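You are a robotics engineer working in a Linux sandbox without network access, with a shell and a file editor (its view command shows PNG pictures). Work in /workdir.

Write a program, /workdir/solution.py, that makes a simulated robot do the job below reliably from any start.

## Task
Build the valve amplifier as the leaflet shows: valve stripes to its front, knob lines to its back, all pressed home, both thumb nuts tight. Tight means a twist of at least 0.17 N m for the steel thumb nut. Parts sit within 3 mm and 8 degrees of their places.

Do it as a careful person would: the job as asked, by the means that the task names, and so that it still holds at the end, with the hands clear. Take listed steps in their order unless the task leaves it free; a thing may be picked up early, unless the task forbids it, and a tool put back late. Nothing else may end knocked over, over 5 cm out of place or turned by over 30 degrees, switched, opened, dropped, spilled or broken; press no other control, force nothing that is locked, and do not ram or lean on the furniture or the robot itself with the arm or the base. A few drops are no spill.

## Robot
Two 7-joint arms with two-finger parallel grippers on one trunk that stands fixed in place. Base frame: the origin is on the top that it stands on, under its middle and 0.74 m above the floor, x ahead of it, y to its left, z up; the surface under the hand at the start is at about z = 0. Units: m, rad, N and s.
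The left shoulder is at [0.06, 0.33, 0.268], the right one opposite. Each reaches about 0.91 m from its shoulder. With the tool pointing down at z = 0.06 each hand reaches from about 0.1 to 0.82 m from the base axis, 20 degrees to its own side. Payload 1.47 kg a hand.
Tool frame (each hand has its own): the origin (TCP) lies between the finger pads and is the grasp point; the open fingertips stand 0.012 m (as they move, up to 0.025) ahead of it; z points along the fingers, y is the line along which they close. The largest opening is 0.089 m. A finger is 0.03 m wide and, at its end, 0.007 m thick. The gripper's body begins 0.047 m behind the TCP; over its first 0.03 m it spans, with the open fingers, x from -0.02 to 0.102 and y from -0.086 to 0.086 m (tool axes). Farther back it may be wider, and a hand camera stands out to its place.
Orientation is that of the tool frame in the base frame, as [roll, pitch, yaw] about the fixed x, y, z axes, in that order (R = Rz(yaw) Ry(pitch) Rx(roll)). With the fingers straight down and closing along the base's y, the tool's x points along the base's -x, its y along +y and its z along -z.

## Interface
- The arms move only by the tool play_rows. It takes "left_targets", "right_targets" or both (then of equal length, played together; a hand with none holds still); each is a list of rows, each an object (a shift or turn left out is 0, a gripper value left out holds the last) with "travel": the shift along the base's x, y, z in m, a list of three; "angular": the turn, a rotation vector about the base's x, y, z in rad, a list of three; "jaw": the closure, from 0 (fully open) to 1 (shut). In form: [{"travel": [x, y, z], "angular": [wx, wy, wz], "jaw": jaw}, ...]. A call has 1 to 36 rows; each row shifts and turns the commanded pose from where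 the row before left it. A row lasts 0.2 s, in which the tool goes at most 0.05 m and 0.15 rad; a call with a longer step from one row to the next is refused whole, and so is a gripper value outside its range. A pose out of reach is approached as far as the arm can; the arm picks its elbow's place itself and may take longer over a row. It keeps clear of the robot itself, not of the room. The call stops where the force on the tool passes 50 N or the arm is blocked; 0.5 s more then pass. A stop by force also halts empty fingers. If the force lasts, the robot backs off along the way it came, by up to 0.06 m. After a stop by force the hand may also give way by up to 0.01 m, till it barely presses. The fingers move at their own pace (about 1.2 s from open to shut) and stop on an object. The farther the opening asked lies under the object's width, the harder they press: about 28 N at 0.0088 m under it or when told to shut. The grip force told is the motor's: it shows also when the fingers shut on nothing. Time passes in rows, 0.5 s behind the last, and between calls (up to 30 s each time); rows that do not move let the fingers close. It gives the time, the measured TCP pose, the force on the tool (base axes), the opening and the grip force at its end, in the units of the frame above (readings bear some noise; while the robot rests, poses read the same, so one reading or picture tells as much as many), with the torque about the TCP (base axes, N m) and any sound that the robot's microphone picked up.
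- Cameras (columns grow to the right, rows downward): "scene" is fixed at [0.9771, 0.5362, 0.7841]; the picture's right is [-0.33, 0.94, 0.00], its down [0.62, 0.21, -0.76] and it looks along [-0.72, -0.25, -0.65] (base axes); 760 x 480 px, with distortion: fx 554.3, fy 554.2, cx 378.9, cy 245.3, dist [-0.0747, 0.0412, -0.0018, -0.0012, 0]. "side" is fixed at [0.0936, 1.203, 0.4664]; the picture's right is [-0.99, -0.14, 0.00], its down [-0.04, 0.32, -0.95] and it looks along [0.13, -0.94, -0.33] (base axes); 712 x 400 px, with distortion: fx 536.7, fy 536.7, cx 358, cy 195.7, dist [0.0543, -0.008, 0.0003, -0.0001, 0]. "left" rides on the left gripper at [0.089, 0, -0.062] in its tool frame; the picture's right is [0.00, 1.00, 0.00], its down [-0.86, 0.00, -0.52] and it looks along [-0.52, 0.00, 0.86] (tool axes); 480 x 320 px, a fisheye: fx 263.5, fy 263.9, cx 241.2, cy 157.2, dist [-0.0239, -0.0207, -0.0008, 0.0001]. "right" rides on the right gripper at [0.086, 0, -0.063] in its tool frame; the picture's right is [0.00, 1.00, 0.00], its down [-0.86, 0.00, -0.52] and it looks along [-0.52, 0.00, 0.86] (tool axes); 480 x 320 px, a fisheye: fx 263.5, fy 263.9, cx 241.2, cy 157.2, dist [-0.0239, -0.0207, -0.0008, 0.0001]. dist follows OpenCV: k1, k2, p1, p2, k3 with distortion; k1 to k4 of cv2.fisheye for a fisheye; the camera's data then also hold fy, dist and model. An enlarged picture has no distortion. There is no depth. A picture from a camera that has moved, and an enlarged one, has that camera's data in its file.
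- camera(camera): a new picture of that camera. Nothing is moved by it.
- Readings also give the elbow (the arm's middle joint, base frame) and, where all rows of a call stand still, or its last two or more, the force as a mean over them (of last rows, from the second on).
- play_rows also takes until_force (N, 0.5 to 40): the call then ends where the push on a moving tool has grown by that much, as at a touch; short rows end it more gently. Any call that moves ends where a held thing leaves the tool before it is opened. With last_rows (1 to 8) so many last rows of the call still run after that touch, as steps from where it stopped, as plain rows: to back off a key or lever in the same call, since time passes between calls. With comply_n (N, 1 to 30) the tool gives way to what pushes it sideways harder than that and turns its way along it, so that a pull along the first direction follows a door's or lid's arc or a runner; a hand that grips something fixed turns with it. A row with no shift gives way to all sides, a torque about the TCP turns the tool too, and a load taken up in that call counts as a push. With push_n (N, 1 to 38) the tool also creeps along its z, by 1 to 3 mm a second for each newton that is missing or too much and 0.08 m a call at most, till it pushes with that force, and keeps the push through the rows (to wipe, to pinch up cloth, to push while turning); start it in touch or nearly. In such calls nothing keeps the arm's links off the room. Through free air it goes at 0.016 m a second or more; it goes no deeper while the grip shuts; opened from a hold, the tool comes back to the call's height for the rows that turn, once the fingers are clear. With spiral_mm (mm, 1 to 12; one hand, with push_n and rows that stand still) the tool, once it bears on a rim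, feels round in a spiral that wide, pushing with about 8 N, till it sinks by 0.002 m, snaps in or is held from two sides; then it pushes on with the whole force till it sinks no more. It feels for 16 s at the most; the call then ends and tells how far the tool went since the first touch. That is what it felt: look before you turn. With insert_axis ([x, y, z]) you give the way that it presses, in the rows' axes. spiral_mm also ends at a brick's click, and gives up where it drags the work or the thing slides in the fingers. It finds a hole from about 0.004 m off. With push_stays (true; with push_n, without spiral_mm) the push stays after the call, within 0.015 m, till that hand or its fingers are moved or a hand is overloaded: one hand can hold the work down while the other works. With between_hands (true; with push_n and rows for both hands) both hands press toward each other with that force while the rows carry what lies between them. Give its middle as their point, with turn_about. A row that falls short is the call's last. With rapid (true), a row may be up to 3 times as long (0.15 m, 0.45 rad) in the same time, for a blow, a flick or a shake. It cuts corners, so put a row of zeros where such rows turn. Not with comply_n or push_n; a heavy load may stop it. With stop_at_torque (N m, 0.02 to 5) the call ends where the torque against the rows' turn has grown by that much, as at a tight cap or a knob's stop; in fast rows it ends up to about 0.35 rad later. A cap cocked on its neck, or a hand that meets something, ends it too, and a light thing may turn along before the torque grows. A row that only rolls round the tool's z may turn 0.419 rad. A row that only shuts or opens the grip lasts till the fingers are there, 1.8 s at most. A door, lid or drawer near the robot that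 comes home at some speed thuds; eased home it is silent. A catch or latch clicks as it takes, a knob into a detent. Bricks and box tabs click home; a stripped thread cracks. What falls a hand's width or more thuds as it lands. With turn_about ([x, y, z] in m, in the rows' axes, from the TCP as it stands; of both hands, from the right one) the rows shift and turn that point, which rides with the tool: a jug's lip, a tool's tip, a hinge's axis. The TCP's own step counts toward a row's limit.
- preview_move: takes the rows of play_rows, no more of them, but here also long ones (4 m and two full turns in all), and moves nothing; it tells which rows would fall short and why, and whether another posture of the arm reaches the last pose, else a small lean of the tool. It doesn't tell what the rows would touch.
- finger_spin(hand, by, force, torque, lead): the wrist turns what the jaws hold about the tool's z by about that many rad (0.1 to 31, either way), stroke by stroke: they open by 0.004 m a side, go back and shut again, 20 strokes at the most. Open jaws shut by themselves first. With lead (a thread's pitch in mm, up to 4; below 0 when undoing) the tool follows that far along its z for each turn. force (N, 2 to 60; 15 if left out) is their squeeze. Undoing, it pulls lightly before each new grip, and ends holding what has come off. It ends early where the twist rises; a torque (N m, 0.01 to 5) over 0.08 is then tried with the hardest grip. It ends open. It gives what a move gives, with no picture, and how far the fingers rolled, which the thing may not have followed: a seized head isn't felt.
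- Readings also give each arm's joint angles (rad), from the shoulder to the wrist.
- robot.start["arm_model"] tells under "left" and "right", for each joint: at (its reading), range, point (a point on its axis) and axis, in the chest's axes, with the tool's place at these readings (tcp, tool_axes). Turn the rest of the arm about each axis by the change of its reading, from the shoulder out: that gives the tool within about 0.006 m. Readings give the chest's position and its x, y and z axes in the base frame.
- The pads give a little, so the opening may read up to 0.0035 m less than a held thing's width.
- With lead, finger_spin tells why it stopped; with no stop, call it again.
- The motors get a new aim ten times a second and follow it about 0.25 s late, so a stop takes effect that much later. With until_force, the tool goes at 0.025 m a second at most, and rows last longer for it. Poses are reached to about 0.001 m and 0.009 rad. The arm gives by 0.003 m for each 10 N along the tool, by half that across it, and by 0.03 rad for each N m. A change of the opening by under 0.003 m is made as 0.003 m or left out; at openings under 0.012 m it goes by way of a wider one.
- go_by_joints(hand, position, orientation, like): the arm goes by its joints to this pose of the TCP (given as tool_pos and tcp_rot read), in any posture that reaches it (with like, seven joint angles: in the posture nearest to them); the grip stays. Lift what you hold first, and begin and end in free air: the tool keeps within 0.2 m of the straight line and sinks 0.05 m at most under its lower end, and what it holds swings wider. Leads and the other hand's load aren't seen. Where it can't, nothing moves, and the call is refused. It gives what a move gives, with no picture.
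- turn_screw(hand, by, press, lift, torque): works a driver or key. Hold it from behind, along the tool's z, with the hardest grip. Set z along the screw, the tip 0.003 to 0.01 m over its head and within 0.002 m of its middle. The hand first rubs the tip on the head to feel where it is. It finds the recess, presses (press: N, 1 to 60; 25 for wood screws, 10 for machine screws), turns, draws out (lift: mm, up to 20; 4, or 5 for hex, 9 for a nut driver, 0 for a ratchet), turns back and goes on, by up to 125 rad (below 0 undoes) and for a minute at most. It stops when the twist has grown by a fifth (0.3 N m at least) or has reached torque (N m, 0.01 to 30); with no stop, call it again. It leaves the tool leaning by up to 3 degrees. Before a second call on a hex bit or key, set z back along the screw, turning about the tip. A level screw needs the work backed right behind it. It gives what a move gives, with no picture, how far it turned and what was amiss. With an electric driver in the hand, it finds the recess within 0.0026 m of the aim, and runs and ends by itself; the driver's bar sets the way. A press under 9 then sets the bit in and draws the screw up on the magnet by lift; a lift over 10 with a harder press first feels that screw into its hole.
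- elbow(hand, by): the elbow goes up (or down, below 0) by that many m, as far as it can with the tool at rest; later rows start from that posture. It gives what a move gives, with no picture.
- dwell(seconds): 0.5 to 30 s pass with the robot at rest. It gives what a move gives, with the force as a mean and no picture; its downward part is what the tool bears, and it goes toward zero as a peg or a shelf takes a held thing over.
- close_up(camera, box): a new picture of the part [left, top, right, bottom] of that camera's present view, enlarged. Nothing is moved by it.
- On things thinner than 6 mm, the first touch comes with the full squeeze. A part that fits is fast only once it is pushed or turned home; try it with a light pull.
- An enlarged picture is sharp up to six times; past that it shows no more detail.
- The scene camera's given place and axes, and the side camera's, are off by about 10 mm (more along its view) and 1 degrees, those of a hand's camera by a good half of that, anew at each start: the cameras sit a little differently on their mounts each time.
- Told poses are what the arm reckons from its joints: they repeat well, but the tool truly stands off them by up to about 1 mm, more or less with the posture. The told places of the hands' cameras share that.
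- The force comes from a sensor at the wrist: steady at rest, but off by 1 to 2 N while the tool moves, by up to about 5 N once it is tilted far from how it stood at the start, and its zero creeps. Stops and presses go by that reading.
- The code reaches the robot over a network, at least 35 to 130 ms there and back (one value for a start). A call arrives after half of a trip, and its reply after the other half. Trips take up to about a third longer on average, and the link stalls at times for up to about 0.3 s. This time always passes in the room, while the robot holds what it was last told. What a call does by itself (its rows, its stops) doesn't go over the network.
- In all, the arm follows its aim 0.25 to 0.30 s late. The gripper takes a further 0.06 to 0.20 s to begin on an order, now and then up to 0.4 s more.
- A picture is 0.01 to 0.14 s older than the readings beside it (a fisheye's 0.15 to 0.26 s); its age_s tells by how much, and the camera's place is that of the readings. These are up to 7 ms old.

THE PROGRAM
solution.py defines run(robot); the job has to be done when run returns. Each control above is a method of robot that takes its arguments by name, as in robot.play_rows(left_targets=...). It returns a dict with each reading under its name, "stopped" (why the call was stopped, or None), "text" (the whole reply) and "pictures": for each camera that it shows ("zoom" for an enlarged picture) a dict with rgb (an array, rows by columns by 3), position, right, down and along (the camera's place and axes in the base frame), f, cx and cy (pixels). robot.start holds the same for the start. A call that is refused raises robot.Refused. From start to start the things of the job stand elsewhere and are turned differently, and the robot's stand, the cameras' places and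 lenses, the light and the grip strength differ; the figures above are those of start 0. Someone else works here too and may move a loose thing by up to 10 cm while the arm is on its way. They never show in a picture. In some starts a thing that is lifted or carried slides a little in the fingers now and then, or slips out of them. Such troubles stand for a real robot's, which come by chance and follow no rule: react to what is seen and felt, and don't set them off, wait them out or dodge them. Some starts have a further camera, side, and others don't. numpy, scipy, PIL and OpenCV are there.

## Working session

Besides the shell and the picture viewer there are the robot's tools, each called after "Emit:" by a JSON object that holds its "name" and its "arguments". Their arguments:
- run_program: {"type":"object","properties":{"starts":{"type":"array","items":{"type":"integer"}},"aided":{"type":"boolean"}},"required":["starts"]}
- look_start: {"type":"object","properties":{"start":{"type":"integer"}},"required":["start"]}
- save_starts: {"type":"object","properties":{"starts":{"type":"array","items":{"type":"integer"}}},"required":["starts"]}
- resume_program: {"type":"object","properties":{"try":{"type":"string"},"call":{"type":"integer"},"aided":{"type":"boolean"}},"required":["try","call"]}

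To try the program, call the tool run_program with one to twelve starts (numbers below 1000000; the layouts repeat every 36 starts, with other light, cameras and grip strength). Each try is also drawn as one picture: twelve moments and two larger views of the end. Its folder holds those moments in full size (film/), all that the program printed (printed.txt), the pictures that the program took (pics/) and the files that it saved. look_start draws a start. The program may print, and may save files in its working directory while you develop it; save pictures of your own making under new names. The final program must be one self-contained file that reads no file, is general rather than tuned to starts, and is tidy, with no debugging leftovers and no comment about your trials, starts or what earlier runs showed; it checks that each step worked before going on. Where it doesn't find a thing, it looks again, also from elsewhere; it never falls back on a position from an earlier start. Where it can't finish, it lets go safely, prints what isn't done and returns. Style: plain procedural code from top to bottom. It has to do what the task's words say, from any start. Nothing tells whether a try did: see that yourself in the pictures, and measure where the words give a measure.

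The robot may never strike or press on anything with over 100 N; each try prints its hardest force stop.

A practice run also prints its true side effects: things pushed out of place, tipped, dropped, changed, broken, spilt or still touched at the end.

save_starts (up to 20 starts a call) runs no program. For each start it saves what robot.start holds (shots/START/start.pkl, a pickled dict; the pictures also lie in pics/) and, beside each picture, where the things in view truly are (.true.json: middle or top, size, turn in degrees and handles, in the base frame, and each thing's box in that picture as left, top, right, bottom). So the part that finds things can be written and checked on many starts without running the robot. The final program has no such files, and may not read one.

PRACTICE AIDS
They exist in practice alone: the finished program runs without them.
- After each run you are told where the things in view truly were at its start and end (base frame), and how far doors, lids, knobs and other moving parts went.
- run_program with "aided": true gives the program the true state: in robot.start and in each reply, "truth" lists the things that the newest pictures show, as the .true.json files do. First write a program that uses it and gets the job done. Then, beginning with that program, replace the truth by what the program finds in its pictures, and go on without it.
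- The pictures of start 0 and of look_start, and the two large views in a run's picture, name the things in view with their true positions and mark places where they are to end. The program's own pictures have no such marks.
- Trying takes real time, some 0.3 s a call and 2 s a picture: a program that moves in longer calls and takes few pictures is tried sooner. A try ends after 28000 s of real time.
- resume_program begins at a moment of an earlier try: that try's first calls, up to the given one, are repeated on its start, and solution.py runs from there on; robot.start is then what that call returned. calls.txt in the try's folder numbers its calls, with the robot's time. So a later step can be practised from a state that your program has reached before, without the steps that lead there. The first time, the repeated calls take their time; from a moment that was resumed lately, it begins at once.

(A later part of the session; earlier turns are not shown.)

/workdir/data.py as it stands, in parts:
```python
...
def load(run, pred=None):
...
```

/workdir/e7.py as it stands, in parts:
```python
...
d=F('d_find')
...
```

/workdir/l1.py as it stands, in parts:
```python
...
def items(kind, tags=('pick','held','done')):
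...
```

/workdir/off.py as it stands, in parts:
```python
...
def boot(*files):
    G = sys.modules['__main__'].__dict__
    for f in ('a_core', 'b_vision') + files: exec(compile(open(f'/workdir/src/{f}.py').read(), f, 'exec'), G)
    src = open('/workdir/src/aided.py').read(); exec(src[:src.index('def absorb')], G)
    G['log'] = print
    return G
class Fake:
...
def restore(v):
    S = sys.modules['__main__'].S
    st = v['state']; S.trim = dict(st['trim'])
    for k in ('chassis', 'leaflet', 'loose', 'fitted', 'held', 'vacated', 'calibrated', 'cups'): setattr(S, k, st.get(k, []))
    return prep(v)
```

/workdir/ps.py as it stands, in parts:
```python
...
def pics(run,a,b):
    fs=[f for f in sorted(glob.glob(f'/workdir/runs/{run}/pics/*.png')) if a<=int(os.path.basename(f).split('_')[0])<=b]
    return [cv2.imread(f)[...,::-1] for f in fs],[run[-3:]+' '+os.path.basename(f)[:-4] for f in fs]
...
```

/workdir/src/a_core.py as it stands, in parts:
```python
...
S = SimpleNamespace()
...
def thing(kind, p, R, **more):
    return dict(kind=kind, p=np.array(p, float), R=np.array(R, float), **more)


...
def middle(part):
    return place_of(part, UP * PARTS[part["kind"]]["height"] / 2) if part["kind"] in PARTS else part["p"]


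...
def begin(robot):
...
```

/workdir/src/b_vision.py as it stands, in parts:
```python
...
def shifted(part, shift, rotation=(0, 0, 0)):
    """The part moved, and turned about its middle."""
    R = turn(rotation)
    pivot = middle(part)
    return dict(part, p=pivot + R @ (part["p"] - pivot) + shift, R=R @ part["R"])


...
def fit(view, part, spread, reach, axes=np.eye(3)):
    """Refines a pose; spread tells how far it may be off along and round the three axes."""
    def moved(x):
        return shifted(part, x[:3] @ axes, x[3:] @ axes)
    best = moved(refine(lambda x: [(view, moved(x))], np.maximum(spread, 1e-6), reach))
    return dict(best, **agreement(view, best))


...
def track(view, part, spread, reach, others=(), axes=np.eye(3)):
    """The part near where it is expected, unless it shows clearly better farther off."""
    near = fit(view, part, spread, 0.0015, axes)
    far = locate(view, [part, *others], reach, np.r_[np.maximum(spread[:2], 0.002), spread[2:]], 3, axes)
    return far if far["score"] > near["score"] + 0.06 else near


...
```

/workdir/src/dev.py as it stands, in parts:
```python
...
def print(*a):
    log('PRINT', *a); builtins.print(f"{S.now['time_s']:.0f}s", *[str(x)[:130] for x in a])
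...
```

View /workdir/v/a.png

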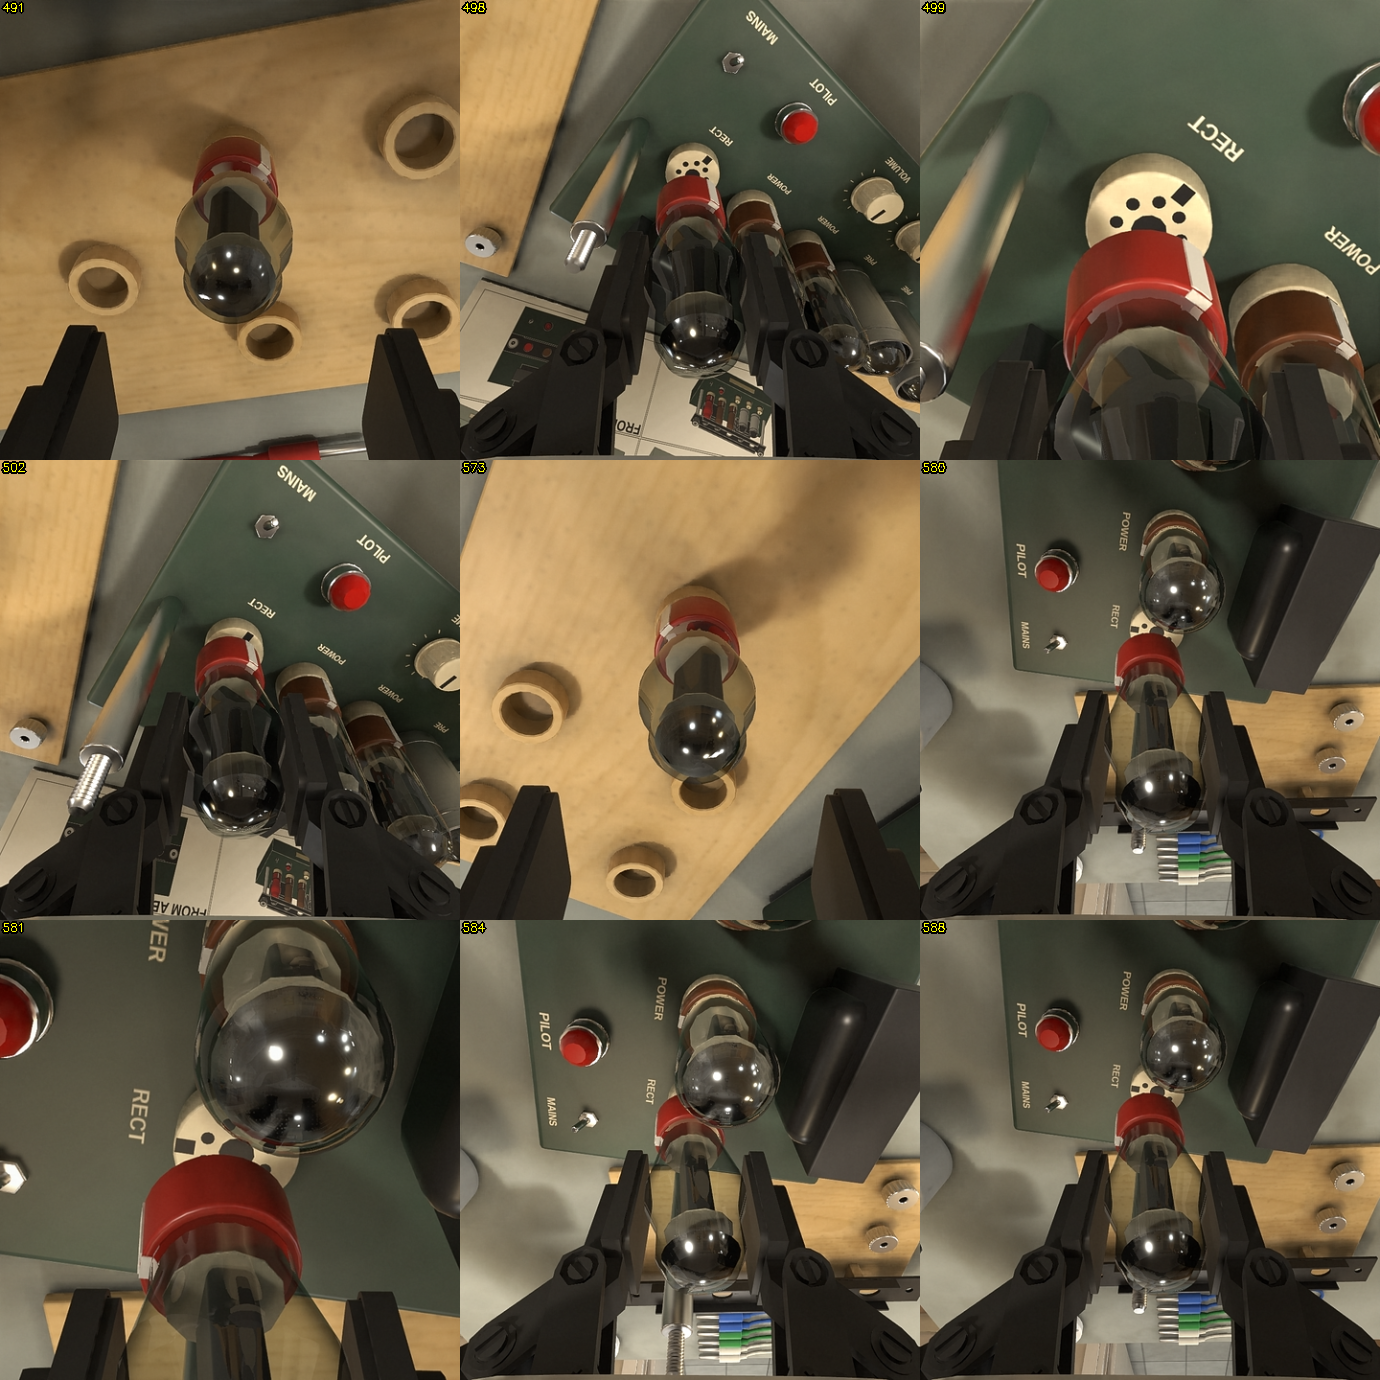

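```bash
cd /workdir; cat data.py; cat runs/035_start305/pics/580_zoom.json; ls runs | tr '\n' ' ' | cut -c1-3000; ls runs/*/pics.pkl | wc -l; ls runs/*/pics.pkl | tail -30; sed -n 1,140p src/d_find.py
```

```text
import pickle, glob, cv2, numpy as np
def load(run, pred=None):
    out = []
    with open(f'/workdir/runs/{run}/pics.pkl', 'rb') as f:
        while True:
            try: d = pickle.load(f)
            except Exception: break
            if pred is None or pred(d):
                d['rgb'] = cv2.imdecode(d['rgb'], 1); d['run'] = run; out.append(d)
    return out
def start(run): return pickle.load(open(f'/workdir/runs/{run}/start.pkl', 'rb'))
def sheet(imgs, cols, w, out='/workdir/v/a.png', labels=None):
    T = []
    for i, im in enumerate(imgs):
        im = cv2.resize(im, (w, int(round(w * im.shape[0] / im.shape[1]))), interpolation=cv2.INTER_AREA if im.shape[1] > w else cv2.INTER_CUBIC)
        if labels is not None:
            im = im.copy()
            for j, l in enumerate(str(labels[i]).split('\n')):
                cv2.putText(im, l, (2, 11 + 12 * j), 0, .38, (0, 0, 0), 3); cv2.putText(im, l, (2, 11 + 12 * j), 0, .38, (255, 255, 0), 1)
        T.append(im)
    h = max(t.shape[0] for t in T); rows = (len(T) + cols - 1) // cols
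    M = np.zeros((rows * h, cols * w, 3), np.uint8)
    for i, t in enumerate(T): M[i // cols * h:i // cols * h + t.shape[0], i % cols * w:i % cols * w + w] = t
    cv2.imwrite(out, M[..., ::-1])
{"position": [0.2549, 0.1782, 0.2265], "right": [0.9988, -0.0491, -0.0015], "down": [-0.041, -0.8525, 0.5211], "along": [-0.0269, -0.5205, -0.8535], "f": 325.4, "cx": 247.2, "cy": 194.7, "age_s": 0.213}003_start1 004_start1 005_start1 006_start1 007_start1 008_start1 009_start1 010_start1 011_start1 012_start1 013_start40 013_start41 014_start40 015_start36 015_start38 015_start39 015_start42 015_start43 015_start51 015_start52 015_start55 015_start57 015_start60 015_start62 015_start70 016_start1 017_start72 017_start74 017_start75 017_start77 017_start78 017_start88 018_start55 019_start55 020_start55 021_start106 021_start111 021_start113 021_start114 021_start124 021_start82 021_start85 021_start87 021_start91 021_start93 021_start96 021_start98 022_start132 022_start147 022_start152 022_start153 022_start155 022_start156 022_start158 022_start159 022_start160 022_start161 022_start162 022_start164 023_start166 023_start167 023_start168 023_start169 023_start171 023_start172 023_start173 023_start174 023_start175 023_start188 023_start191 023_start196 024_start176 024_start177 024_start179 024_start180 024_start202 024_start232 025_start233 025_start234 025_start235 025_start236 025_start237 025_start238 026_start239 026_start240 026_start241 026_start242 026_start243 026_start246 027_start247 027_start248 027_start249 027_start250 027_start251 027_start252 027_start253 027_start254 027_start255 027_start256 027_start257 027_start258 028_start251 028_start252 028_start257 028_start258 029_start259 029_start260 029_start262 029_start263 029_start267 029_start268 029_start269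 029_start271 029_start273 029_start274 029_start276 029_start280 030_start281 030_start282 030_start283 030_start284 030_start285 030_start286 030_start287 030_start288 030_start289 030_start290 030_start291 030_start292 031_start286 032_start286 033_start242 033_start243 033_start250 033_start251 033_start260 033_start286 034_start293 034_start294 034_start295 034_start296 034_start297 034_start298 034_start303 034_start304 034_start307 034_start312 034_start314 034_start322 035_start299 035_start300 035_start301 035_start302 035_start305 035_start306 035_start308 035_start309 035_start310 035_start311 035_start313 035_start315 
97
runs/025_start237/pics.pkl
runs/025_start238/pics.pkl
runs/026_start239/pics.pkl
runs/026_start240/pics.pkl
runs/026_start241/pics.pkl
runs/026_start242/pics.pkl
runs/026_start243/pics.pkl
runs/026_start246/pics.pkl
runs/028_start251/pics.pkl
runs/028_start252/pics.pkl
runs/028_start257/pics.pkl
runs/028_start258/pics.pkl
runs/029_start259/pics.pkl
runs/029_start260/pics.pkl
runs/029_start262/pics.pkl
runs/029_start263/pics.pkl
runs/029_start267/pics.pkl
runs/029_start268/pics.pkl
runs/029_start269/pics.pkl
runs/029_start271/pics.pkl
runs/029_start273/pics.pkl
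runs/029_start274/pics.pkl
runs/029_start276/pics.pkl
runs/029_start280/pics.pkl
runs/033_start242/pics.pkl
runs/033_start243/pics.pkl
runs/033_start250/pics.pkl
runs/033_start251/pics.pkl
runs/033_start260/pics.pkl
runs/033_start286/pics.pkl


# ---------------------------------------------------------------- finding things

# How far the axis of a part that has toppled leans, in degrees: on level ground, and propped on an edge.
TOPPLED = {"knob": (100, 180), "cap": (90, 125, 180), "nut": (52, 90, 180), "shield": (90,),
           "short": (92,), "tall": (92,), "fat": (85,)}
PROPPED = {kind: (25, 70, 115, 155) if PARTS[kind]["height"] < 0.03 else (50, 70, 110, 130) for kind in TOPPLED}
RIVALS = (VALVES + ("shield",), ("knob", "cap", "nut"), ("guard",))
CONVINCING = 0.32
# Bands of the surface (two heights, two radii), and the least and most red : green, blue : green and brightness.
COLOURS = {
    "knob": ([(0, 0.018, 0.003, 1)], (0.95, 0.6, 0.7), (1.33, 0.92, 9.0)),
    "cap": ([(0.01, 0.0165, 0, 1), (0, 0, 0, 0.003)], (2.0, 0.0, 0.0), (99.0, 9.0, 9.0)),
    "nut": ([(0.006, 0.016, 0.012, 1), (0.004, 0.017, 0.005, 1)], (0.88, 0.65, 0.45), (1.35, 1.15, 9.0)),
    "shield": ([(0, 0.066, 0.019, 1)], (0.88, 0.55, 0.45), (1.45, 1.15, 9.0)),
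    **{kind: ([(PARTS[kind]["height"] - 0.009, 1, 0, 1)], (0.88, 0.58, 0.2), (1.38, 1.15, 0.95)) for kind in VALVES},
}
STATIONS = {"left": (0.7, 0.5, 0.3, 0.1, -0.1), "right": (-0.3, -0.5)}


def rested(kind, R, level):
    """A part turned like this that rests at this level, its middle over the origin."""
    part = thing(kind, [0, 0, 0], R)
    return dict(part, p=level * UP - middle(part) * [1, 1, 0] - UP * (HULLS[kind] @ R[2]).min())


def resting_poses(kind, tilts, level, step):
    """The part with its axis leaning by each of the tilts, all round; upright if there are none."""
    if not tilts:
        return [rested(kind, S.chassis["R"], level)]
    step = 10 if PARTS[kind]["height"] > 0.03 else step
    return [rested(kind, turn(UP * yaw) @ turn([0, np.radians(tilt), 0]), level) for tilt in tilts
            for yaw in np.radians(np.arange(0, 1 if tilt == 180 else 180 if kind == "shield" else 360, step))]


def rivals(kind):
    return next(group for group in RIVALS if kind in group)


def open_places(view, level, step, band=1.0):
    """The places over the table at this level that the view shows, in square patches."""
    places = grid(0.42, step) + np.r_[view["at"][:2], level]
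    places = places[(places[:, 0] > 0.04) & (abs(places[:, 1] - view["at"][1]) < band)]
    if level >= DECK:
        places = places[(abs(local(S.chassis, places))[:, :2] < [0.16, 0.095]).all(1)]
    places = places[in_frame(view, places + 0.01 * UP, 12)]
    places = places[~hidden(view, places + 0.01 * UP)] * [1, 1, 0]
    patch = places[:, :2] // 0.13 @ [1, 100]
    return [places[patch == k] for k in np.unique(patch)]


def promise(view, part, shifts):
    """How much the view looks like the part after each of the shifts."""
    kind = part["kind"]
    score = likeness(view, part, thinned(view, part, 3.0)[:60], shifts, likeness_maps(view, 3))
    core = strokes(HULLS[kind][np.linspace(0, len(HULLS[kind]) - 1, 30).astype(int)] * [0.6, 0.6, 1], UP)
    if kind == "chassis":
        light, dark = (strokes(np.array([[x + dx, y, SOCKET_TOP] for x in SOCKETS for dx, y in spots]), UP)
                       for spots in (((-0.005, 0), (0, 0.005), (0.005, 0)), ((0.026, 0), (-0.026, 0), (0, -0.03))))
        for points, sign in ((light, 0.3), (dark, -0.3)):
            score = score + sign * likeness(view, part, points, shifts, lightness_maps(view))
    elif kind == "shield" and not is_upright(part):
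        angles = heading(local(part, view["at"])) + np.linspace(-0.9, 0.9, 9)
        streaks = strokes(polar(angles[:, None], 0.0193, np.linspace(0.005, 0.061, 6)).reshape(-1, 3), UP)
        score = score + 0.6 * likeness(view, part, streaks, shifts, sheen_maps(view))
    elif kind in TURNED and not is_upright(part):
        score = score + 0.3 * likeness(view, part, core, shifts, standout_maps(view))
    if kind in TURNED and "earlier" in view:
        around = ring(*middle(part), PARTS[kind]["radius"] + PARTS[kind]["height"] / 2 + 0.004, 0.008)
        score = score + 0.6 * likeness(view, part, core, shifts, novelty_maps(view))
        score = score - 0.48 * likeness(view, thing(kind, np.zeros(3), np.eye(3)), around, shifts, novelty_maps(view))
    return score


def best_places(view, shapes, patches, count, gap):
    """The poses of the shapes, anywhere in the patches, that the view bears out best."""
    scores, which = [], []
    for places in patches:
        centre = places.mean(0)
        table = np.array([promise(view, shifted(shape, centre), places - centre) for shape in shapes])
        scores.append(table.max(0))
        which.append(table.argmax(0))
    if not patches:
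        return []
    scores, which, places = np.concatenate(scores), np.concatenate(which), np.vstack(patches)
    return [dict(shifted(shapes[which[k]], places[k]), score=scores[k]) for k in peaks(scores, places, count, gap)]


def find_large(views, kind, level=0.0):
    """Sightings of the chassis, the leaflet or the guard in wide pictures, the likeliest first."""
    slope = turn([LEAFLET_SLOPE * (kind == "leaflet"), 0, 0])
    shapes = [thing(kind, level * UP, turn(UP * yaw) @ slope)
              for yaw in np.radians(np.arange(0, 180 if kind == "guard" else 360, 5))]
    found = []
    for view in (screened(view) for view in views if view["dist"] is not None):
        found += [(guess, view) for guess in best_places(view, shapes, open_places(view, level, 0.008, 0.13), 4, 0.03)]
    found.sort(key=lambda pair: -pair[0]["score"])
    fits = []
    for guess, view in found[:8]:
        guesses = [shifted(guess, 0, UP * yaw) for yaw in (-0.04, 0, 0.04) + (np.pi,) * (kind == "chassis")]
        fits.append(locate(view, guesses, 0.016, [0.004, 0.004, 0.004, 0.01, 0.01, 0.03], 2))
    return sorted(fits, key=lambda t: -t["score"])


def looks_right(view, part):
    """Whether the colours are those of the part's kind."""
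    if part["kind"] == "chassis":
        sockets = np.array([[x, 0, SOCKET_TOP] for x in SOCKETS])
        shown = in_frame(view, place_of(part, sockets), 20) & ~hidden(view, place_of(part, sockets))
        keyway, rear, deck = (colours_at(view, part, sockets + [0, y, 0]).mean(1) + 1 for y in (-0.0135, 0.0135, 0.025))
        return shown.sum() > 1 and np.median((rear / deck)[shown]) > 1.3 and np.median((keyway / rear)[shown]) < 0.85
    bands, least, most = COLOURS[part["kind"]]
    red, green, blue = np.transpose([tint(view, part, *band) for band in bands])
    colours = np.c_[red / green, blue / green, green / max(np.median(view["rgb"][::8, ::8]), 65)]
    return bool(((colours > least) & (colours < most)).all(1).any())


def candidates(views, kinds, toppled, level):
    """Where the enlarged pictures seem to show parts of these kinds."""
    found = []
    for view in (screened(view) for view in views if view["dist"] is None):
        patches = open_places(view, level, 0.004 if toppled else 0.003)
        for kind in kinds:
            shapes = resting_poses(kind, TOPPLED[kind] * toppled, level, 30)
            for guess in best_places(view, shapes, patches, 16, 0.012):
                whole = in_frame(view, place_of(guess, HULLS[kind]), 0).mean() > 0.8
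                likely = guess["score"] > 0.7 and "earlier" in view or guess["score"] > 0.1 and looks_right(view, guess)
                if whole and likely and not is_ruled_out(guess):
                    part = fit(view, guess, [0.003, 0.003, 0.003] + [0.15 * toppled] * 3, 0.002)
                    found.append(dict(part, score=part["score"] + part["proof"] + guess["score"], level=level))
        view["cache"].clear()
    return found


def is_taken(part):
    """Whether a known part, a socket or the mains switch is in that place already."""
    def spine(t):
        return place_of(t, np.linspace(0.2, 0.8, 10)[:, None] * UP * PARTS[t["kind"]]["height"])
```

```bash
cd /workdir; cat > fat1.py <<'E'
import pickle, glob, os
from data import *
out=[]
for f in sorted(glob.glob('runs/*/pics.pkl')):
    run=f.split('/')[1]
    if run<'021': continue
    def pred(d):
        return d['stack'] and d['stack'][-1]=='inspect_load' and d['state']['held'][d['hand']] and d['state']['held'][d['hand']]['kind'] in ('fat',)
    try: out+=load(run,pred)
    except Exception as e: print(run,e)
pickle.dump(out,open('fat.pkl','wb'))
print(len(out))
print([t for t in out[0]['truth'] if 'fat' in t['name']])
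E
time python fat1.py
```

```text
105
[{'name': 'fat valve', 'centre': [0.257, 0.09, 0.133], 'size': [0.038, 0.038, 0.096], 'yaw': -91.0, 'tilt': 0, 'foot_top_z': [0.085, 0.181]}]
real	0m3.517s
user	0m1.512s
sys	0m1.874s
```

```bash
cd /workdir; cat > fat2.py <<'E'
from off import *
boot('c_shapes','d_find','e_work')
D=pickle.load(open('fat.pkl','rb'))
last=None
for v in D:
    if v['run']!=last: begin(Fake(v['run'])); last=v['run']
    v=restore(v); hand=v['hand']; p,R=v['tool']['p'],v['tool']['R']; load=S.held[hand]
    exp=thing('fat',p+R@load['p'],R@load['R'])
    t=[t for t in v['truth'] or [] if 'fat' in t['name']]
    swung=[shifted(exp,0,R[:,1]*tl) for tl in (-0.15,0.15,-0.3,0.3)]
    slide,tilt=0.0002,0.15*0.096+0.003
    a=track(v,exp,[0.001+slide,slide,0.0002,0.002,0.002,tilt],0.02,swung,R.T[[0,2,1]])
    b=fit(v,a,[0.001,0.0005,0.001,0.03,0.002,tilt],0.002,R.T[[0,2,1]])
    sl=lambda q:np.degrees(np.arcsin(q['R'][:,2]@R[:,1]))
    fl=lambda q:np.degrees(np.arcsin(q['R'][:,2]@R[:,0]))
    print(v['run'],v['call'],v['stack'][-2],'w %.4f'%v['opening'],'old %.2f side %.1f fore %.1f'%(a['score'],sl(a),fl(a)),'| new %.2f side %.1f fore %.1f'%(b['score'],sl(b),fl(b)),'foot moved',((b['p']-a['p'])@R*1000).round(1),'mid y %.1f'%((middle(b)-p)@R[:,1]*1000),'true tilt',t and t[0]['tilt'])
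E
time python fat2.py
```

```text
021_start106 320 lower_onto w 0.0375 old 0.34 side 0.0 fore 0.7 | new 0.34 side -0.1 fore 0.8 foot moved [-0.3 -0.   0.2] mid y -0.6 true tilt 0
021_start106 324 lower_onto w 0.0375 old 0.32 side -0.0 fore 0.8 | new 0.33 side 0.1 fore 0.9 foot moved [-0.  -0.2  0. ] mid y -0.8 true tilt 0
021_start106 326 straighten w 0.0375 old 0.33 side -0.0 fore 1.0 | new 0.34 side 0.1 fore 1.2 foot moved [ 0.  -0.4 -0.2] mid y -1.0 true tilt 0
021_start113 347 lower_onto w 0.0375 old 0.40 side -0.4 fore 0.3 | new 0.41 side -0.4 fore 0.3 foot moved [-0.1 -0.2  0. ] mid y -0.8 true tilt 1
021_start113 351 lower_onto w 0.0375 old 0.41 side -0.4 fore -0.1 | new 0.41 side -0.4 fore -0.2 foot moved [ 0.2 -0.1 -0.1] mid y -0.8 true tilt 0
021_start113 353 straighten w 0.0375 old 0.42 side -0.4 fore -0.4 | new 0.43 side -0.2 fore -0.2 foot moved [ 0.1 -0.3 -0.4] mid y -0.9 true tilt 0
021_start114 281 lower_onto w 0.0376 old 0.41 side 0.0 fore 0.2 | new 0.42 side -0.0 fore 0.3 foot moved [-0.1  0.2  0.1] mid y 0.5 true tilt 0
021_start114 285 lower_onto w 0.0376 old 0.41 side 0.1 fore 0.2 | new 0.42 side 0.1 fore 0.4 foot moved [ 0.1  0.1 -0.3] mid y 0.4 true tilt 1
021_start114 288 straighten w 0.0376 old 0.44 side 0.1 fore 0.5 | new 0.44 side 0.3 fore 0.7 foot moved [ 0.2 -0.1 -0.5] mid y 0.3 true tilt 1
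021_start82 318 lower_onto w 0.0377 old 0.35 side 0.2 fore 0.5 | new 0.35 side 0.3 fore 0.6 foot moved [ 0.  -0.4 -0. ] mid y -0.7 true tilt 0
021_start82 322 straighten w 0.0377 old 0.37 side 0.2 fore 0.9 | new 0.37 side 0.5 fore 1.2 foot moved [ 0.2 -0.6 -0.4] mid y -0.7 true tilt 0
021_start85 296 lower_onto w 0.0376 old 0.35 side 0.2 fore 0.7 | new 0.33 side 0.1 fore 0.8 foot moved [ 0.1  0.3 -0.2] mid y 0.6 true tilt 1
021_start85 300 lower_onto w 0.0376 old 0.37 side 0.2 fore 1.2 | new 0.38 side -0.0 fore 1.4 foot moved [-0.   0.5 -0.1] mid y 0.6 true tilt 1
021_start85 302 straighten w 0.0376 old 0.33 side 0.2 fore 1.9 | new 0.34 side 0.4 fore 2.0 foot moved [-0.1  0.2  0. ] mid y 0.7 true tilt 1
021_start91 302 lower_onto w 0.0372 old 0.32 side 0.3 fore 0.1 | new 0.30 side 0.1 fore 0.0 foot moved [-0.   0.1  0.1] mid y -0.2 true tilt 0
021_start91 306 lower_onto w 0.0372 old 0.31 side 0.3 fore 0.3 | new 0.31 side 0.4 fore 0.4 foot moved [ 0.1 -0.2 -0.2] mid y -0.3 true tilt 0
021_start91 308 straighten w 0.0372 old 0.33 side 0.4 fore 1.1 | new 0.32 side 0.2 fore 1.3 foot moved [ 0.  -0.  -0.3] mid y -0.2 true tilt 1
021_start93 330 lower_onto w 0.0376 old 0.42 side 0.0 fore 0.4 | new 0.42 side 0.2 fore 0.6 foot moved [ 0.3 -0.1 -0.8] mid y 0.5 true tilt 0
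021_start93 334 straighten w 0.0376 old 0.40 side 0.0 fore 0.6 | new 0.42 side 0.1 fore 0.3 foot moved [-0.1  0.1  0.5] mid y 0.6 true tilt 1
021_start96 382 lower_onto w 0.0374 old 0.34 side 0.4 fore 0.5 | new 0.33 side 0.4 fore 0.6 foot moved [-0.   0.1 -0.1] mid y 0.4 true tilt 0
021_start96 386 straighten w 0.0374 old 0.30 side 0.4 fore 0.3 | new 0.30 side 0.2 fore 0.6 foot moved [ 0.   0.3 -0.4] mid y 0.4 true tilt 0
021_start98 266 lower_onto w 0.0376 old 0.35 side -0.1 fore 0.4 | new 0.35 side -0.5 fore 0.6 foot moved [ 0.3  0.7 -0.6] mid y 0.6 true tilt 1
021_start98 270 straighten w 0.0376 old 0.35 side -0.1 fore 0.6 | new 0.38 side -1.0 fore 1.0 foot moved [-0.   1.4 -0.6] mid y 0.8 true tilt 1
022_start147 294 lower_onto w 0.0376 old 0.41 side 0.2 fore 0.1 | new 0.40 side 0.5 fore 0.4 foot moved [-0.2 -0.4 -0.2] mid y -0.5 true tilt 0
022_start147 298 lower_onto w 0.0376 old 0.38 side 0.3 fore 0.3 | new 0.38 side 0.7 fore 0.7 foot moved [ 0.  -0.4 -0.5] mid y -0.3 true tilt 1
022_start147 300 straighten w 0.0376 old 0.39 side 0.3 fore 0.7 | new 0.40 side 0.5 fore 1.2 foot moved [ 0.  -0.2 -0.5] mid y -0.3 true tilt 0
022_start152 287 lower_onto w 0.0375 old 0.34 side 0.1 fore 0.3 | new 0.35 side 0.2 fore 0.5 foot moved [-0.1 -0.1 -0. ] mid y -0.0 true tilt 0
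022_start152 291 straighten w 0.0375 old 0.39 side 0.1 fore 0.5 | new 0.39 side 0.2 fore 0.6 foot moved [ 0.1 -0.1 -0.3] mid y -0.1 true tilt 0
022_start153 293 lower_onto w 0.0378 old 0.39 side -0.2 fore 0.6 | new 0.39 side -0.2 fore 0.6 foot moved [ 0.1  0.1 -0.1] mid y 0.3 true tilt 0
022_start153 297 straighten w 0.0378 old 0.41 side -0.2 fore 0.5 | new 0.41 side -0.3 fore 0.5 foot moved [ 0.1  0.2 -0.1] mid y 0.4 true tilt 1
022_start156 289 lower_onto w 0.0378 old 0.43 side 0.0 fore 0.6 | new 0.43 side 0.2 fore 0.7 foot moved [-0.1 -0.3 -0.1] mid y -0.5 true tilt 0
022_start156 293 straighten w 0.0378 old 0.42 side 0.1 fore 0.8 | new 0.42 side 0.3 fore 1.1 foot moved [-0.1 -0.3 -0.2] mid y -0.4 true tilt 0
022_start158 296 lower_onto w 0.0375 old 0.39 side 0.2 fore 0.2 | new 0.41 side 0.6 fore 0.6 foot moved [-0.  -0.5 -0.4] mid y -0.5 true tilt 0
022_start158 300 straighten w 0.0375 old 0.41 side 0.2 fore 0.2 | new 0.41 side 0.4 fore 0.4 foot moved [-0.  -0.2 -0.2] mid y -0.4 true tilt 0
022_start159 311 lower_onto w 0.0376 old 0.44 side -0.2 fore 0.1 | new 0.43 side -0.3 fore 0.4 foot moved [ 0.1  0.3 -0.6] mid y 0.7 true tilt 0
022_start159 315 straighten w 0.0376 old 0.40 side -0.2 fore 0.4 | new 0.42 side -0.1 fore 0.5 foot moved [ 0.1  0.1 -0.3] mid y 0.7 true tilt 0
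022_start161 342 lower_onto w 0.0376 old 0.40 side -0.0 fore 0.5 | new 0.42 side -0.1 fore 0.7 foot moved [ 0.5  0.2 -0.7] mid y 0.5 true tilt 0
022_start161 346 straighten w 0.0376 old 0.41 side -0.0 fore 0.8 | new 0.40 side -0.2 fore 0.6 foot moved [-0.1  0.2  0.4] mid y 0.6 true tilt 0
022_start162 336 lower_onto w 0.0377 old 0.36 side 0.2 fore 0.6 | new 0.36 side -0.1 fore 0.5 foot moved [-0.   0.2  0.1] mid y -0.1 true tilt 0
022_start162 340 lower_onto w 0.0377 old 0.41 side 0.2 fore 1.3 | new 0.42 side 0.4 fore 1.2 foot moved [-0.2 -0.4  0.3] mid y -0.5 true tilt 0
022_start162 342 straighten w 0.0377 old 0.44 side 0.2 fore 1.8 | new 0.43 side 0.1 fore 1.8 foot moved [-0.   0.  -0.1] mid y -0.4 true tilt 1
022_start164 291 lower_onto w 0.0377 old 0.32 side 0.2 fore 0.0 | new 0.33 side 0.1 fore 0.4 foot moved [ 0.3 -0.2 -0.7] mid y -0.6 true tilt 0
022_start164 295 lower_onto w 0.0377 old 0.36 side 0.1 fore -0.1 | new 0.37 side 0.2 fore 0.2 foot moved [ 0.2 -0.1 -0.5] mid y -0.5 true tilt 1
022_start164 298 straighten w 0.0377 old 0.38 side 0.1 fore -0.2 | new 0.40 side -0.2 fore 0.1 foot moved [ 0.1  0.4 -0.3] mid y -0.4 true tilt 0
023_start167 291 lower_onto w 0.0375 old 0.37 side 0.4 fore 0.1 | new 0.38 side 0.5 fore 0.1 foot moved [ 0.1  0.  -0.1] mid y 0.5 true tilt 1
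023_start167 295 lower_onto w 0.0375 old 0.40 side 0.4 fore 1.0 | new 0.41 side 0.8 fore 1.1 foot moved [ 0.2 -0.3 -0.3] mid y 0.2 true tilt 1
023_start167 297 straighten w 0.0375 old 0.41 side 0.4 fore 1.7 | new 0.42 side 0.4 fore 1.9 foot moved [ 0.   0.1 -0.4] mid y 0.3 true tilt 2
023_start168 368 lower_onto w 0.0374 old 0.34 side 0.2 fore 0.4 | new 0.33 side 0.3 fore 0.5 foot moved [ 0.2 -0.3 -0.3] mid y -0.6 true tilt 0
023_start168 372 straighten w 0.0366 old 0.27 side 0.1 fore 0.7 | new 0.27 side -0.1 fore 1.0 foot moved [ 0.1  0.1 -0.5] mid y -0.6 true tilt 0
023_start169 291 lower_onto w 0.0376 old 0.35 side -0.1 fore 0.6 | new 0.35 side -0.1 fore 0.8 foot moved [ 0.1  0.1 -0.3] mid y 0.0 true tilt 0
023_start169 295 straighten w 0.0376 old 0.39 side -0.0 fore 0.8 | new 0.39 side -0.3 fore 0.9 foot moved [ 0.1  0.4 -0.2] mid y 0.1 true tilt 0
023_start171 298 lower_onto w 0.0376 old 0.34 side -0.0 fore 0.2 | new 0.35 side -0.0 fore 0.3 foot moved [ 0.1  0.2 -0.3] mid y 0.6 true tilt 0
023_start171 302 lower_onto w 0.0376 old 0.33 side -0.1 fore 0.5 | new 0.35 side -0.1 fore 0.9 foot moved [ 0.2  0.4 -0.7] mid y 0.7 true tilt 0
023_start171 304 straighten w 0.0376 old 0.37 side -0.1 fore 1.3 | new 0.37 side -0.2 fore 1.4 foot moved [ 0.2  0.5 -0.5] mid y 0.8 true tilt 1
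023_start172 308 lower_onto w 0.0376 old 0.36 side -0.1 fore 0.6 | new 0.38 side -0.1 fore 0.5 foot moved [-0.2  0.3  0.3] mid y 1.0 true tilt 1
023_start172 312 straighten w 0.0376 old 0.36 side -0.1 fore 0.6 | new 0.38 side -0.6 fore 0.5 foot moved [-0.2  1.   0.4] mid y 1.4 true tilt 1
023_start173 289 lower_onto w 0.0376 old 0.33 side 0.3 fore 0.6 | new 0.33 side 0.3 fore 0.7 foot moved [-0.  -0.2 -0.1] mid y -0.7 true tilt 0
023_start173 293 straighten w 0.0376 old 0.34 side 0.2 fore 0.2 | new 0.34 side -0.1 fore 0.3 foot moved [ 0.1  0.2 -0.3] mid y -0.5 true tilt 0
023_start174 288 lower_onto w 0.0376 old 0.35 side 0.1 fore 0.4 | new 0.36 side -0.3 fore 0.3 foot moved [-0.   0.4  0.1] mid y -0.3 true tilt 0
023_start174 292 lower_onto w 0.0376 old 0.35 side 0.1 fore -0.1 | new 0.35 side 0.1 fore 0.2 foot moved [ 0.1 -0.1 -0.4] mid y -0.6 true tilt 1
023_start174 294 straighten w 0.0376 old 0.35 side 0.1 fore 0.2 | new 0.36 side -0.2 fore 0.7 foot moved [ 0.2  0.1 -0.7] mid y -0.5 true tilt 0
023_start175 289 lower_onto w 0.0376 old 0.35 side 0.2 fore 0.8 | new 0.35 side 0.4 fore 1.0 foot moved [-0.1 -0.2 -0.2] mid y -0.0 true tilt 0
023_start175 293 straighten w 0.0376 old 0.40 side 0.2 fore 1.7 | new 0.41 side 0.3 fore 1.6 foot moved [-0.2 -0.1  0.5] mid y -0.0 true tilt 0
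023_start188 299 lower_onto w 0.0375 old 0.36 side -0.1 fore 0.5 | new 0.38 side 0.2 fore 0.9 foot moved [ 0.  -0.4 -0.7] mid y -0.6 true tilt 0
023_start188 303 straighten w 0.0375 old 0.40 side -0.1 fore 1.1 | new 0.40 side -0.0 fore 1.3 foot moved [-0.  -0.3 -0.2] mid y -0.6 true tilt 0
023_start191 300 lower_onto w 0.0376 old 0.36 side -0.1 fore 1.0 | new 0.36 side -0.0 fore 1.2 foot moved [-0.1 -0.1 -0.2] mid y -0.0 true tilt 0
023_start191 304 lower_onto w 0.0376 old 0.37 side -0.1 fore 1.0 | new 0.38 side -0.0 fore 1.3 foot moved [ 0.1 -0.1 -0.5] mid y -0.0 true tilt 1
023_start191 306 straighten w 0.0376 old 0.37 side -0.0 fore 1.5 | new 0.37 side 0.2 fore 1.7 foot moved [-0.  -0.3 -0.2] mid y -0.0 true tilt 0
028_start251 335 lower_onto w 0.0375 old 0.40 side 0.0 fore 0.2 | new 0.40 side 0.0 fore 0.1 foot moved [-0.1 -0.2  0.1] mid y -0.6 true tilt 0
028_start251 339 straighten w 0.0375 old 0.38 side 0.0 fore -0.4 | new 0.37 side -0.4 fore -0.2 foot moved [ 0.3  0.2 -0.5] mid y -0.5 true tilt 1
028_start252 302 lower_onto w 0.0377 old 0.33 side -0.1 fore 0.4 | new 0.34 side 0.4 fore 0.6 foot moved [-0.6 -0.8  0.3] mid y -0.9 true tilt 0
028_start252 306 straighten w 0.0377 old 0.35 side -0.1 fore 1.1 | new 0.36 side -0.3 fore 1.4 foot moved [ 0.3  0.1 -0.7] mid y -0.5 true tilt 0
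028_start257 353 lower_onto w 0.0376 old 0.34 side 0.0 fore 0.2 | new 0.34 side -0.1 fore 0.2 foot moved [ 0.1 -0.  -0.2] mid y -0.3 true tilt 0
028_start257 357 lower_onto w 0.0376 old 0.37 side 0.1 fore 0.3 | new 0.36 side 0.3 fore 0.2 foot moved [-0.2 -0.3  0.4] mid y -0.3 true tilt 0
028_start257 359 straighten w 0.0376 old 0.37 side 0.1 fore 1.1 | new 0.38 side 0.5 fore 1.3 foot moved [ 0.1 -0.6 -0.5] mid y -0.7 true tilt 1
028_start258 307 lower_onto w 0.0375 old 0.37 side -0.0 fore 0.3 | new 0.38 side -0.2 fore 0.3 foot moved [-0.2  0.3  0.2] mid y 0.7 true tilt 0
028_start258 311 straighten w 0.0375 old 0.39 side 0.0 fore 0.3 | new 0.38 side -0.0 fore 0.3 foot moved [ 0.   0.2 -0. ] mid y 0.6 true tilt 0
029_start259 325 lower_onto w 0.0375 old 0.35 side -0.0 fore 0.3 | new 0.35 side -0.0 fore 0.4 foot moved [-0.   0.1 -0.1] mid y 0.3 true tilt 0
029_start259 329 straighten w 0.0375 old 0.37 side -0.1 fore 1.4 | new 0.37 side -0.2 fore 1.8 foot moved [-0.1  0.4 -0.5] mid y 0.4 true tilt 1
029_start260 293 lower_onto w 0.0376 old 0.35 side -0.1 fore 0.8 | new 0.36 side -0.2 fore 1.1 foot moved [-0.2  0.1 -0.2] mid y 0.2 true tilt 0
029_start260 297 straighten w 0.0376 old 0.38 side -0.1 fore 0.8 | new 0.39 side -0.2 fore 1.0 foot moved [ 0.1  0.2 -0.3] mid y 0.2 true tilt 0
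029_start262 349 lower_onto w 0.0376 old 0.36 side 0.3 fore 0.3 | new 0.37 side 0.4 fore 0.4 foot moved [-0.1 -0.2  0. ] mid y -0.4 true tilt 1
029_start262 353 straighten w 0.0376 old 0.36 side 0.4 fore 0.6 | new 0.38 side 0.6 fore 0.9 foot moved [ 0.1 -0.5 -0.5] mid y -0.5 true tilt 0
029_start263 289 lower_onto w 0.0374 old 0.32 side 0.3 fore 0.4 | new 0.32 side 0.3 fore 0.3 foot moved [0.  0.2 0.2] mid y 0.6 true tilt 0
029_start263 293 straighten w 0.0374 old 0.35 side 0.3 fore 0.2 | new 0.35 side 0.5 fore 0.3 foot moved [ 0.2 -0.1 -0.2] mid y 0.6 true tilt 0
029_start267 312 lower_onto w 0.0376 old 0.38 side 0.1 fore 0.4 | new 0.38 side 0.2 fore 0.4 foot moved [ 0.  -0.1 -0.1] mid y 0.3 true tilt 0
029_start267 316 straighten w 0.0376 old 0.39 side 0.2 fore 0.6 | new 0.39 side 0.4 fore 0.8 foot moved [ 0.  -0.1 -0.3] mid y 0.2 true tilt 0
029_start268 438 lower_onto w 0.0376 old 0.39 side -0.1 fore 0.3 | new 0.39 side -0.2 fore 0.4 foot moved [-0.   0.  -0.1] mid y -0.1 true tilt 0
029_start268 442 lower_onto w 0.0376 old 0.42 side -0.1 fore 0.3 | new 0.42 side -0.1 fore 0.1 foot moved [-0.1 -0.   0.4] mid y -0.3 true tilt 0
029_start268 444 straighten w 0.0376 old 0.39 side -0.1 fore 0.4 | new 0.39 side 0.1 fore 0.2 foot moved [-0.2 -0.2  0.4] mid y -0.3 true tilt 1
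029_start269 348 lower_onto w 0.0376 old 0.41 side -0.1 fore 0.3 | new 0.40 side -0.2 fore 0.4 foot moved [ 0.1 -0.  -0.2] mid y -0.3 true tilt 0
029_start269 352 lower_onto w 0.0376 old 0.39 side -0.2 fore 0.4 | new 0.40 side -0.3 fore 0.5 foot moved [ 0.   0.1 -0.1] mid y -0.3 true tilt 0
029_start269 354 straighten w 0.0376 old 0.41 side -0.2 fore 0.9 | new 0.43 side -0.2 fore 1.1 foot moved [-0.   0.  -0.1] mid y -0.3 true tilt 1
029_start271 338 lower_onto w 0.0372 old 0.30 side -0.1 fore 0.4 | new 0.33 side -0.4 fore 0.8 foot moved [ 0.3  0.7 -0.8] mid y 1.0 true tilt 0
029_start271 342 lower_onto w 0.0368 old 0.26 side -0.1 fore 0.5 | new 0.29 side -0.7 fore 1.0 foot moved [-0.1  1.  -0.6] mid y 0.8 true tilt 0
029_start271 344 straighten w 0.0372 old 0.24 side -0.0 fore 0.6 | new 0.26 side 0.3 fore 0.3 foot moved [0.1 0.1 0. ] mid y 0.8 true tilt 0
029_start273 372 lower_onto w 0.0377 old 0.41 side -0.3 fore 0.3 | new 0.42 side 0.0 fore 0.6 foot moved [-0.  -0.5 -0.4] mid y -0.7 true tilt 0
029_start273 376 lower_onto w 0.0377 old 0.45 side -0.2 fore 0.4 | new 0.44 side -0.1 fore 0.4 foot moved [-0.1 -0.2 -0. ] mid y -0.6 true tilt 1
029_start273 378 straighten w 0.0377 old 0.41 side -0.2 fore 0.0 | new 0.44 side -0.0 fore -0.2 foot moved [-0.2 -0.2  0.6] mid y -0.7 true tilt 1
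029_start274 304 lower_onto w 0.0376 old 0.39 side 0.1 fore 0.5 | new 0.39 side 0.1 fore 0.5 foot moved [-0.   0.2  0.3] mid y 0.6 true tilt 0
029_start274 308 straighten w 0.0376 old 0.40 side 0.1 fore 0.5 | new 0.41 side -0.0 fore 0.4 foot moved [-0.2  0.2  0.5] mid y 0.5 true tilt 0
029_start276 359 lower_onto w 0.0372 old 0.39 side -0.1 fore -0.0 | new 0.39 side -0.2 fore 0.0 foot moved [ 0.   0.1 -0.3] mid y 0.2 true tilt 0
029_start276 363 straighten w 0.0372 old 0.35 side -0.1 fore 0.4 | new 0.36 side 0.0 fore 0.6 foot moved [-0.1 -0.2 -0.3] mid y 0.0 true tilt 0
029_start280 289 lower_onto w 0.0377 old 0.38 side -0.1 fore 0.3 | new 0.38 side -0.1 fore 0.4 foot moved [ 0.   0.  -0.1] mid y 0.3 true tilt 0
029_start280 293 straighten w 0.0377 old 0.37 side -0.1 fore 0.1 | new 0.36 side -0.3 fore 0.4 foot moved [ 0.2  0.5 -0.5] mid y 0.5 true tilt 0
real	0m18.958s
user	0m18.115s
sys	0m0.589s
```

```bash
cd /workdir; cat > solution.py <<'E'
import pickle, cv2
def run(robot):
    r = robot.camera(camera="left")
    print({k: v for k, v in r.items() if k.startswith("left")})
    for t in r.get("truth", []):
        if "fat" in t["name"] or "chassis" in t["name"]: print(t)
    r2 = robot.close_up(camera="scene", box=[340, 200, 460, 320])
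    for t in r2.get("truth", []):
        if "fat" in t["name"] or "chassis" in t["name"]: print(t)
    r3 = robot.close_up(camera="left", box=[140, 60, 340, 260])
    pickle.dump((r, r2, r3), open("probe.pkl", "wb"))
E
```

```text
(no output)
```

Emit:
{"name": "resume_program", "arguments": {"try": "035_start305", "call": 454, "aided": true}}

```text
start 305: the program ran to its end; ended at 874 s after 3 calls; force stops 0; side effects: va valve4 is still touched; picture: runs/036_start305/film.png
truly, at the start (base frame, m): amplifier chassis middle [0.273, 0.192, 0.085], turned -102.0 degrees; valve shield middle [0.407, 0.641, 0.022], turned 177.0 degrees; valve shield middle [0.456, 0.48, 0.042], turned -110.0 degrees; valve guard middle [0.32, -0.165, 0.031], turned 0.0 degrees; short valve middle [0.212, 0.45, 0.047], turned -64.0 degrees; short valve middle [0.286, 0.541, 0.047], turned -119.0 degrees; tall valve middle [0.211, 0.54, 0.055], turned -79.0 degrees; tall valve middle [0.357, 0.497, 0.055], turned -104.0 degrees; fat valve middle [0.287, 0.451, 0.058], turned -54.0 degrees; cream knob middle [0.22, -0.03, 0.018], turned -60.0 degrees; cream knob middle [0.232, -0.102, 0.018], turned 173.0 degrees; cream knob middle [0.3, -0.03, 0.018], turned -130.0 degrees; red lamp cap middle [0.3, -0.09, 0.018], turned -90.0 degrees; steel thumb nut middle [0.42, -0.03, 0.018], turned -90.0 degrees; steel thumb nut middle [0.42, -0.09, 0.018], turned -90.0 degrees; knob board middle [0.32, -0.105, 0.013], turned -90.0 degrees
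truly, at the end (base frame, m): amplifier chassis middle [0.273, 0.192, 0.085], turned -102.0 degrees; valve shield middle [0.284, 0.241, 0.085], turned 116.0 degrees; valve shield middle [0.295, 0.293, 0.085], turned -140.0 degrees; valve guard middle [0.32, -0.165, 0.031], turned 0.0 degrees; short valve middle [0.294, 0.293, 0.09], turned -102.0 degrees; short valve middle [0.284, 0.242, 0.09], turned -101.0 degrees; tall valve middle [0.262, 0.141, 0.098], turned -104.0 degrees; tall valve middle [0.273, 0.192, 0.098], turned -103.0 degrees; fat valve middle [0.248, 0.09, 0.135], turned -103.0 degrees; cream knob middle [0.234, 0.307, 0.064], turned -102.0 degrees; cream knob middle [0.212, 0.203, 0.064], turned -102.0 degrees; cream knob middle [0.223, 0.255, 0.064], turned -103.0 degrees; red lamp cap middle [0.196, 0.128, 0.064], turned -96.0 degrees; steel thumb nut middle [0.42, -0.03, 0.018], turned -90.0 degrees; steel thumb nut middle [0.42, -0.09, 0.018], turned -90.0 degrees; knob board middle [0.32, -0.105, 0.013], turned -90.0 degrees
{}
{'name': 'amplifier chassis', 'centre': [0.273, 0.192, 0.085], 'size': [0.32, 0.19, 0.169], 'yaw': -102.0, 'tilt': 0, 'foot_top_z': [0.0, 0.169]}
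{'name': 'fat valve', 'centre': [0.248, 0.09, 0.135], 'size': [0.038, 0.038, 0.096], 'yaw': -103.0, 'tilt': 4, 'foot_top_z': [0.085, 0.184]}
{'name': 'amplifier chassis', 'centre': [0.273, 0.192, 0.085], 'size': [0.32, 0.19, 0.169], 'yaw': -102.0, 'tilt': 0, 'foot_top_z': [0.0, 0.169]}
{'name': 'fat valve', 'centre': [0.248, 0.09, 0.135], 'size': [0.038, 0.038, 0.096], 'yaw': -103.0, 'tilt': 4, 'foot_top_z': [0.085, 0.184]}
```

Emit:
{"name": "save_starts", "arguments": {"starts": [305]}}

```text
shots/305: start.pkl, pics/000_scene.true.json, pics/000_right.true.json, pics/000_left.true.json, pics/000_side.true.json
```

```bash
cd /workdir; cp old/final_034.py solution.py; mkdir -p old/src_034; cp src/*.py old/src_034/; sed -n 140,379p src/d_find.py | grep -n "def calibrate" -A42; ls runs/035_start305/pics | head -60 | grep png | tr '\n' ' '
```

```text
115:def calibrate(hand):
116-    """Looks at the sockets from several sides to learn how the camera sits and just where the chassis is."""
117-    centre = min(SOCKETS[1:4], key=lambda x: abs(x) + strain(hand, place_of(S.chassis, [x, 0, 0.14]),
118-                                                              bearing(hand, S.chassis["p"]) + 2.1, 0.0))
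119-    spot = place_of(S.chassis, [centre, 0, 0])
120-    sockets = place_of(S.chassis, [[centre + x, 0, SOCKET_TOP] for x in SOCKETS[1:4]])
121-    spread, sightings = [0.003, 0.003, 0.004, 0.01, 0.01, 0.02], []
122-    for twist, height, back in ((-2.1, 0.25, 0.04), (-2.1, 0.14, 0.0), (0.0, 0.14, 0.0), (2.1, 0.14, 0.0)):
123-        psi = bearing(hand, spot) + twist
124-        if succeeds(travel, hand, spot + height * UP - back * compass(psi), psi, 0.0, OPEN):
125-            view = zoom(hand, sockets, 0.03)
126-            seen = fit(view, locate(view, at_depths(view, S.chassis), 0.022, spread), spread, 0.0003)
127-            if seen["score"] > 0.55:
128-                sightings.append((view, seen))
129-            elif not sightings:
130-                return
131-    if len(sightings) >= 3:
132-        S.trim[hand], S.chassis = solve_trim(sightings, centre)
133-        S.calibrated.append(hand)
134-
135-
136-def shortfall(kind):
137-    """How many more parts of a kind the leaflet asks for than are known."""
138-    known = [t["kind"] for t in S.loose + list(S.held.values()) if t] + [step[1] for step in S.fitted]
139-    return [step[1] for step in STEPS].count(kind) - known.count(kind)
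140-
141-
142-def missing(kind):
143-    return shortfall(kind) > 0
144-
145-
146-def recognise(view, guess):
147-    """The part that an enlarged picture shows near the guess, among those that look alike from afar."""
148-    level, ray, kinds = guess["level"], middle(guess) - view["at"], rivals(guess["kind"])
149-    likely = [kind for kind in kinds if kind == guess["kind"] or missing(kind)]
150-
151-    def in_line(shape, point):
152-        return shifted(shape, (view["at"] + ray * (point - view["at"])[2] / ray[2]) * [1, 1, 0])
153-
154-    def sighting(kind, tilts):
155-        guesses = [in_line(shape, middle(shape)) for shape in resting_poses(kind, tilts, level, 15)]
156-        seen = locate(view, guesses, 0.018, [0.003, 0.003, 0.0015] + [0.15 * bool(tilts)] * 3, 10 if tilts else 3)
157-        if abs(lowest(seen) - level) > 0.01 or not looks_right(view, seen):
000_left.png 000_right.png 000_scene.png 000_side.png 007_left.png 008_zoom.png 009_zoom.png 012_left.png 013_zoom.png 014_zoom.png 016_left.png 017_zoom.png 018_zoom.png 022_left.png 023_zoom.png 024_zoom.png 026_left.png 027_zoom.png 028_zoom.png 034_right.png 036_zoom.png 037_zoom.png 039_right.png 040_zoom.png 041_zoom.png 044_zoom.png 046_zoom.png 049_zoom.png 051_zoom.png 054_zoom.png 
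```

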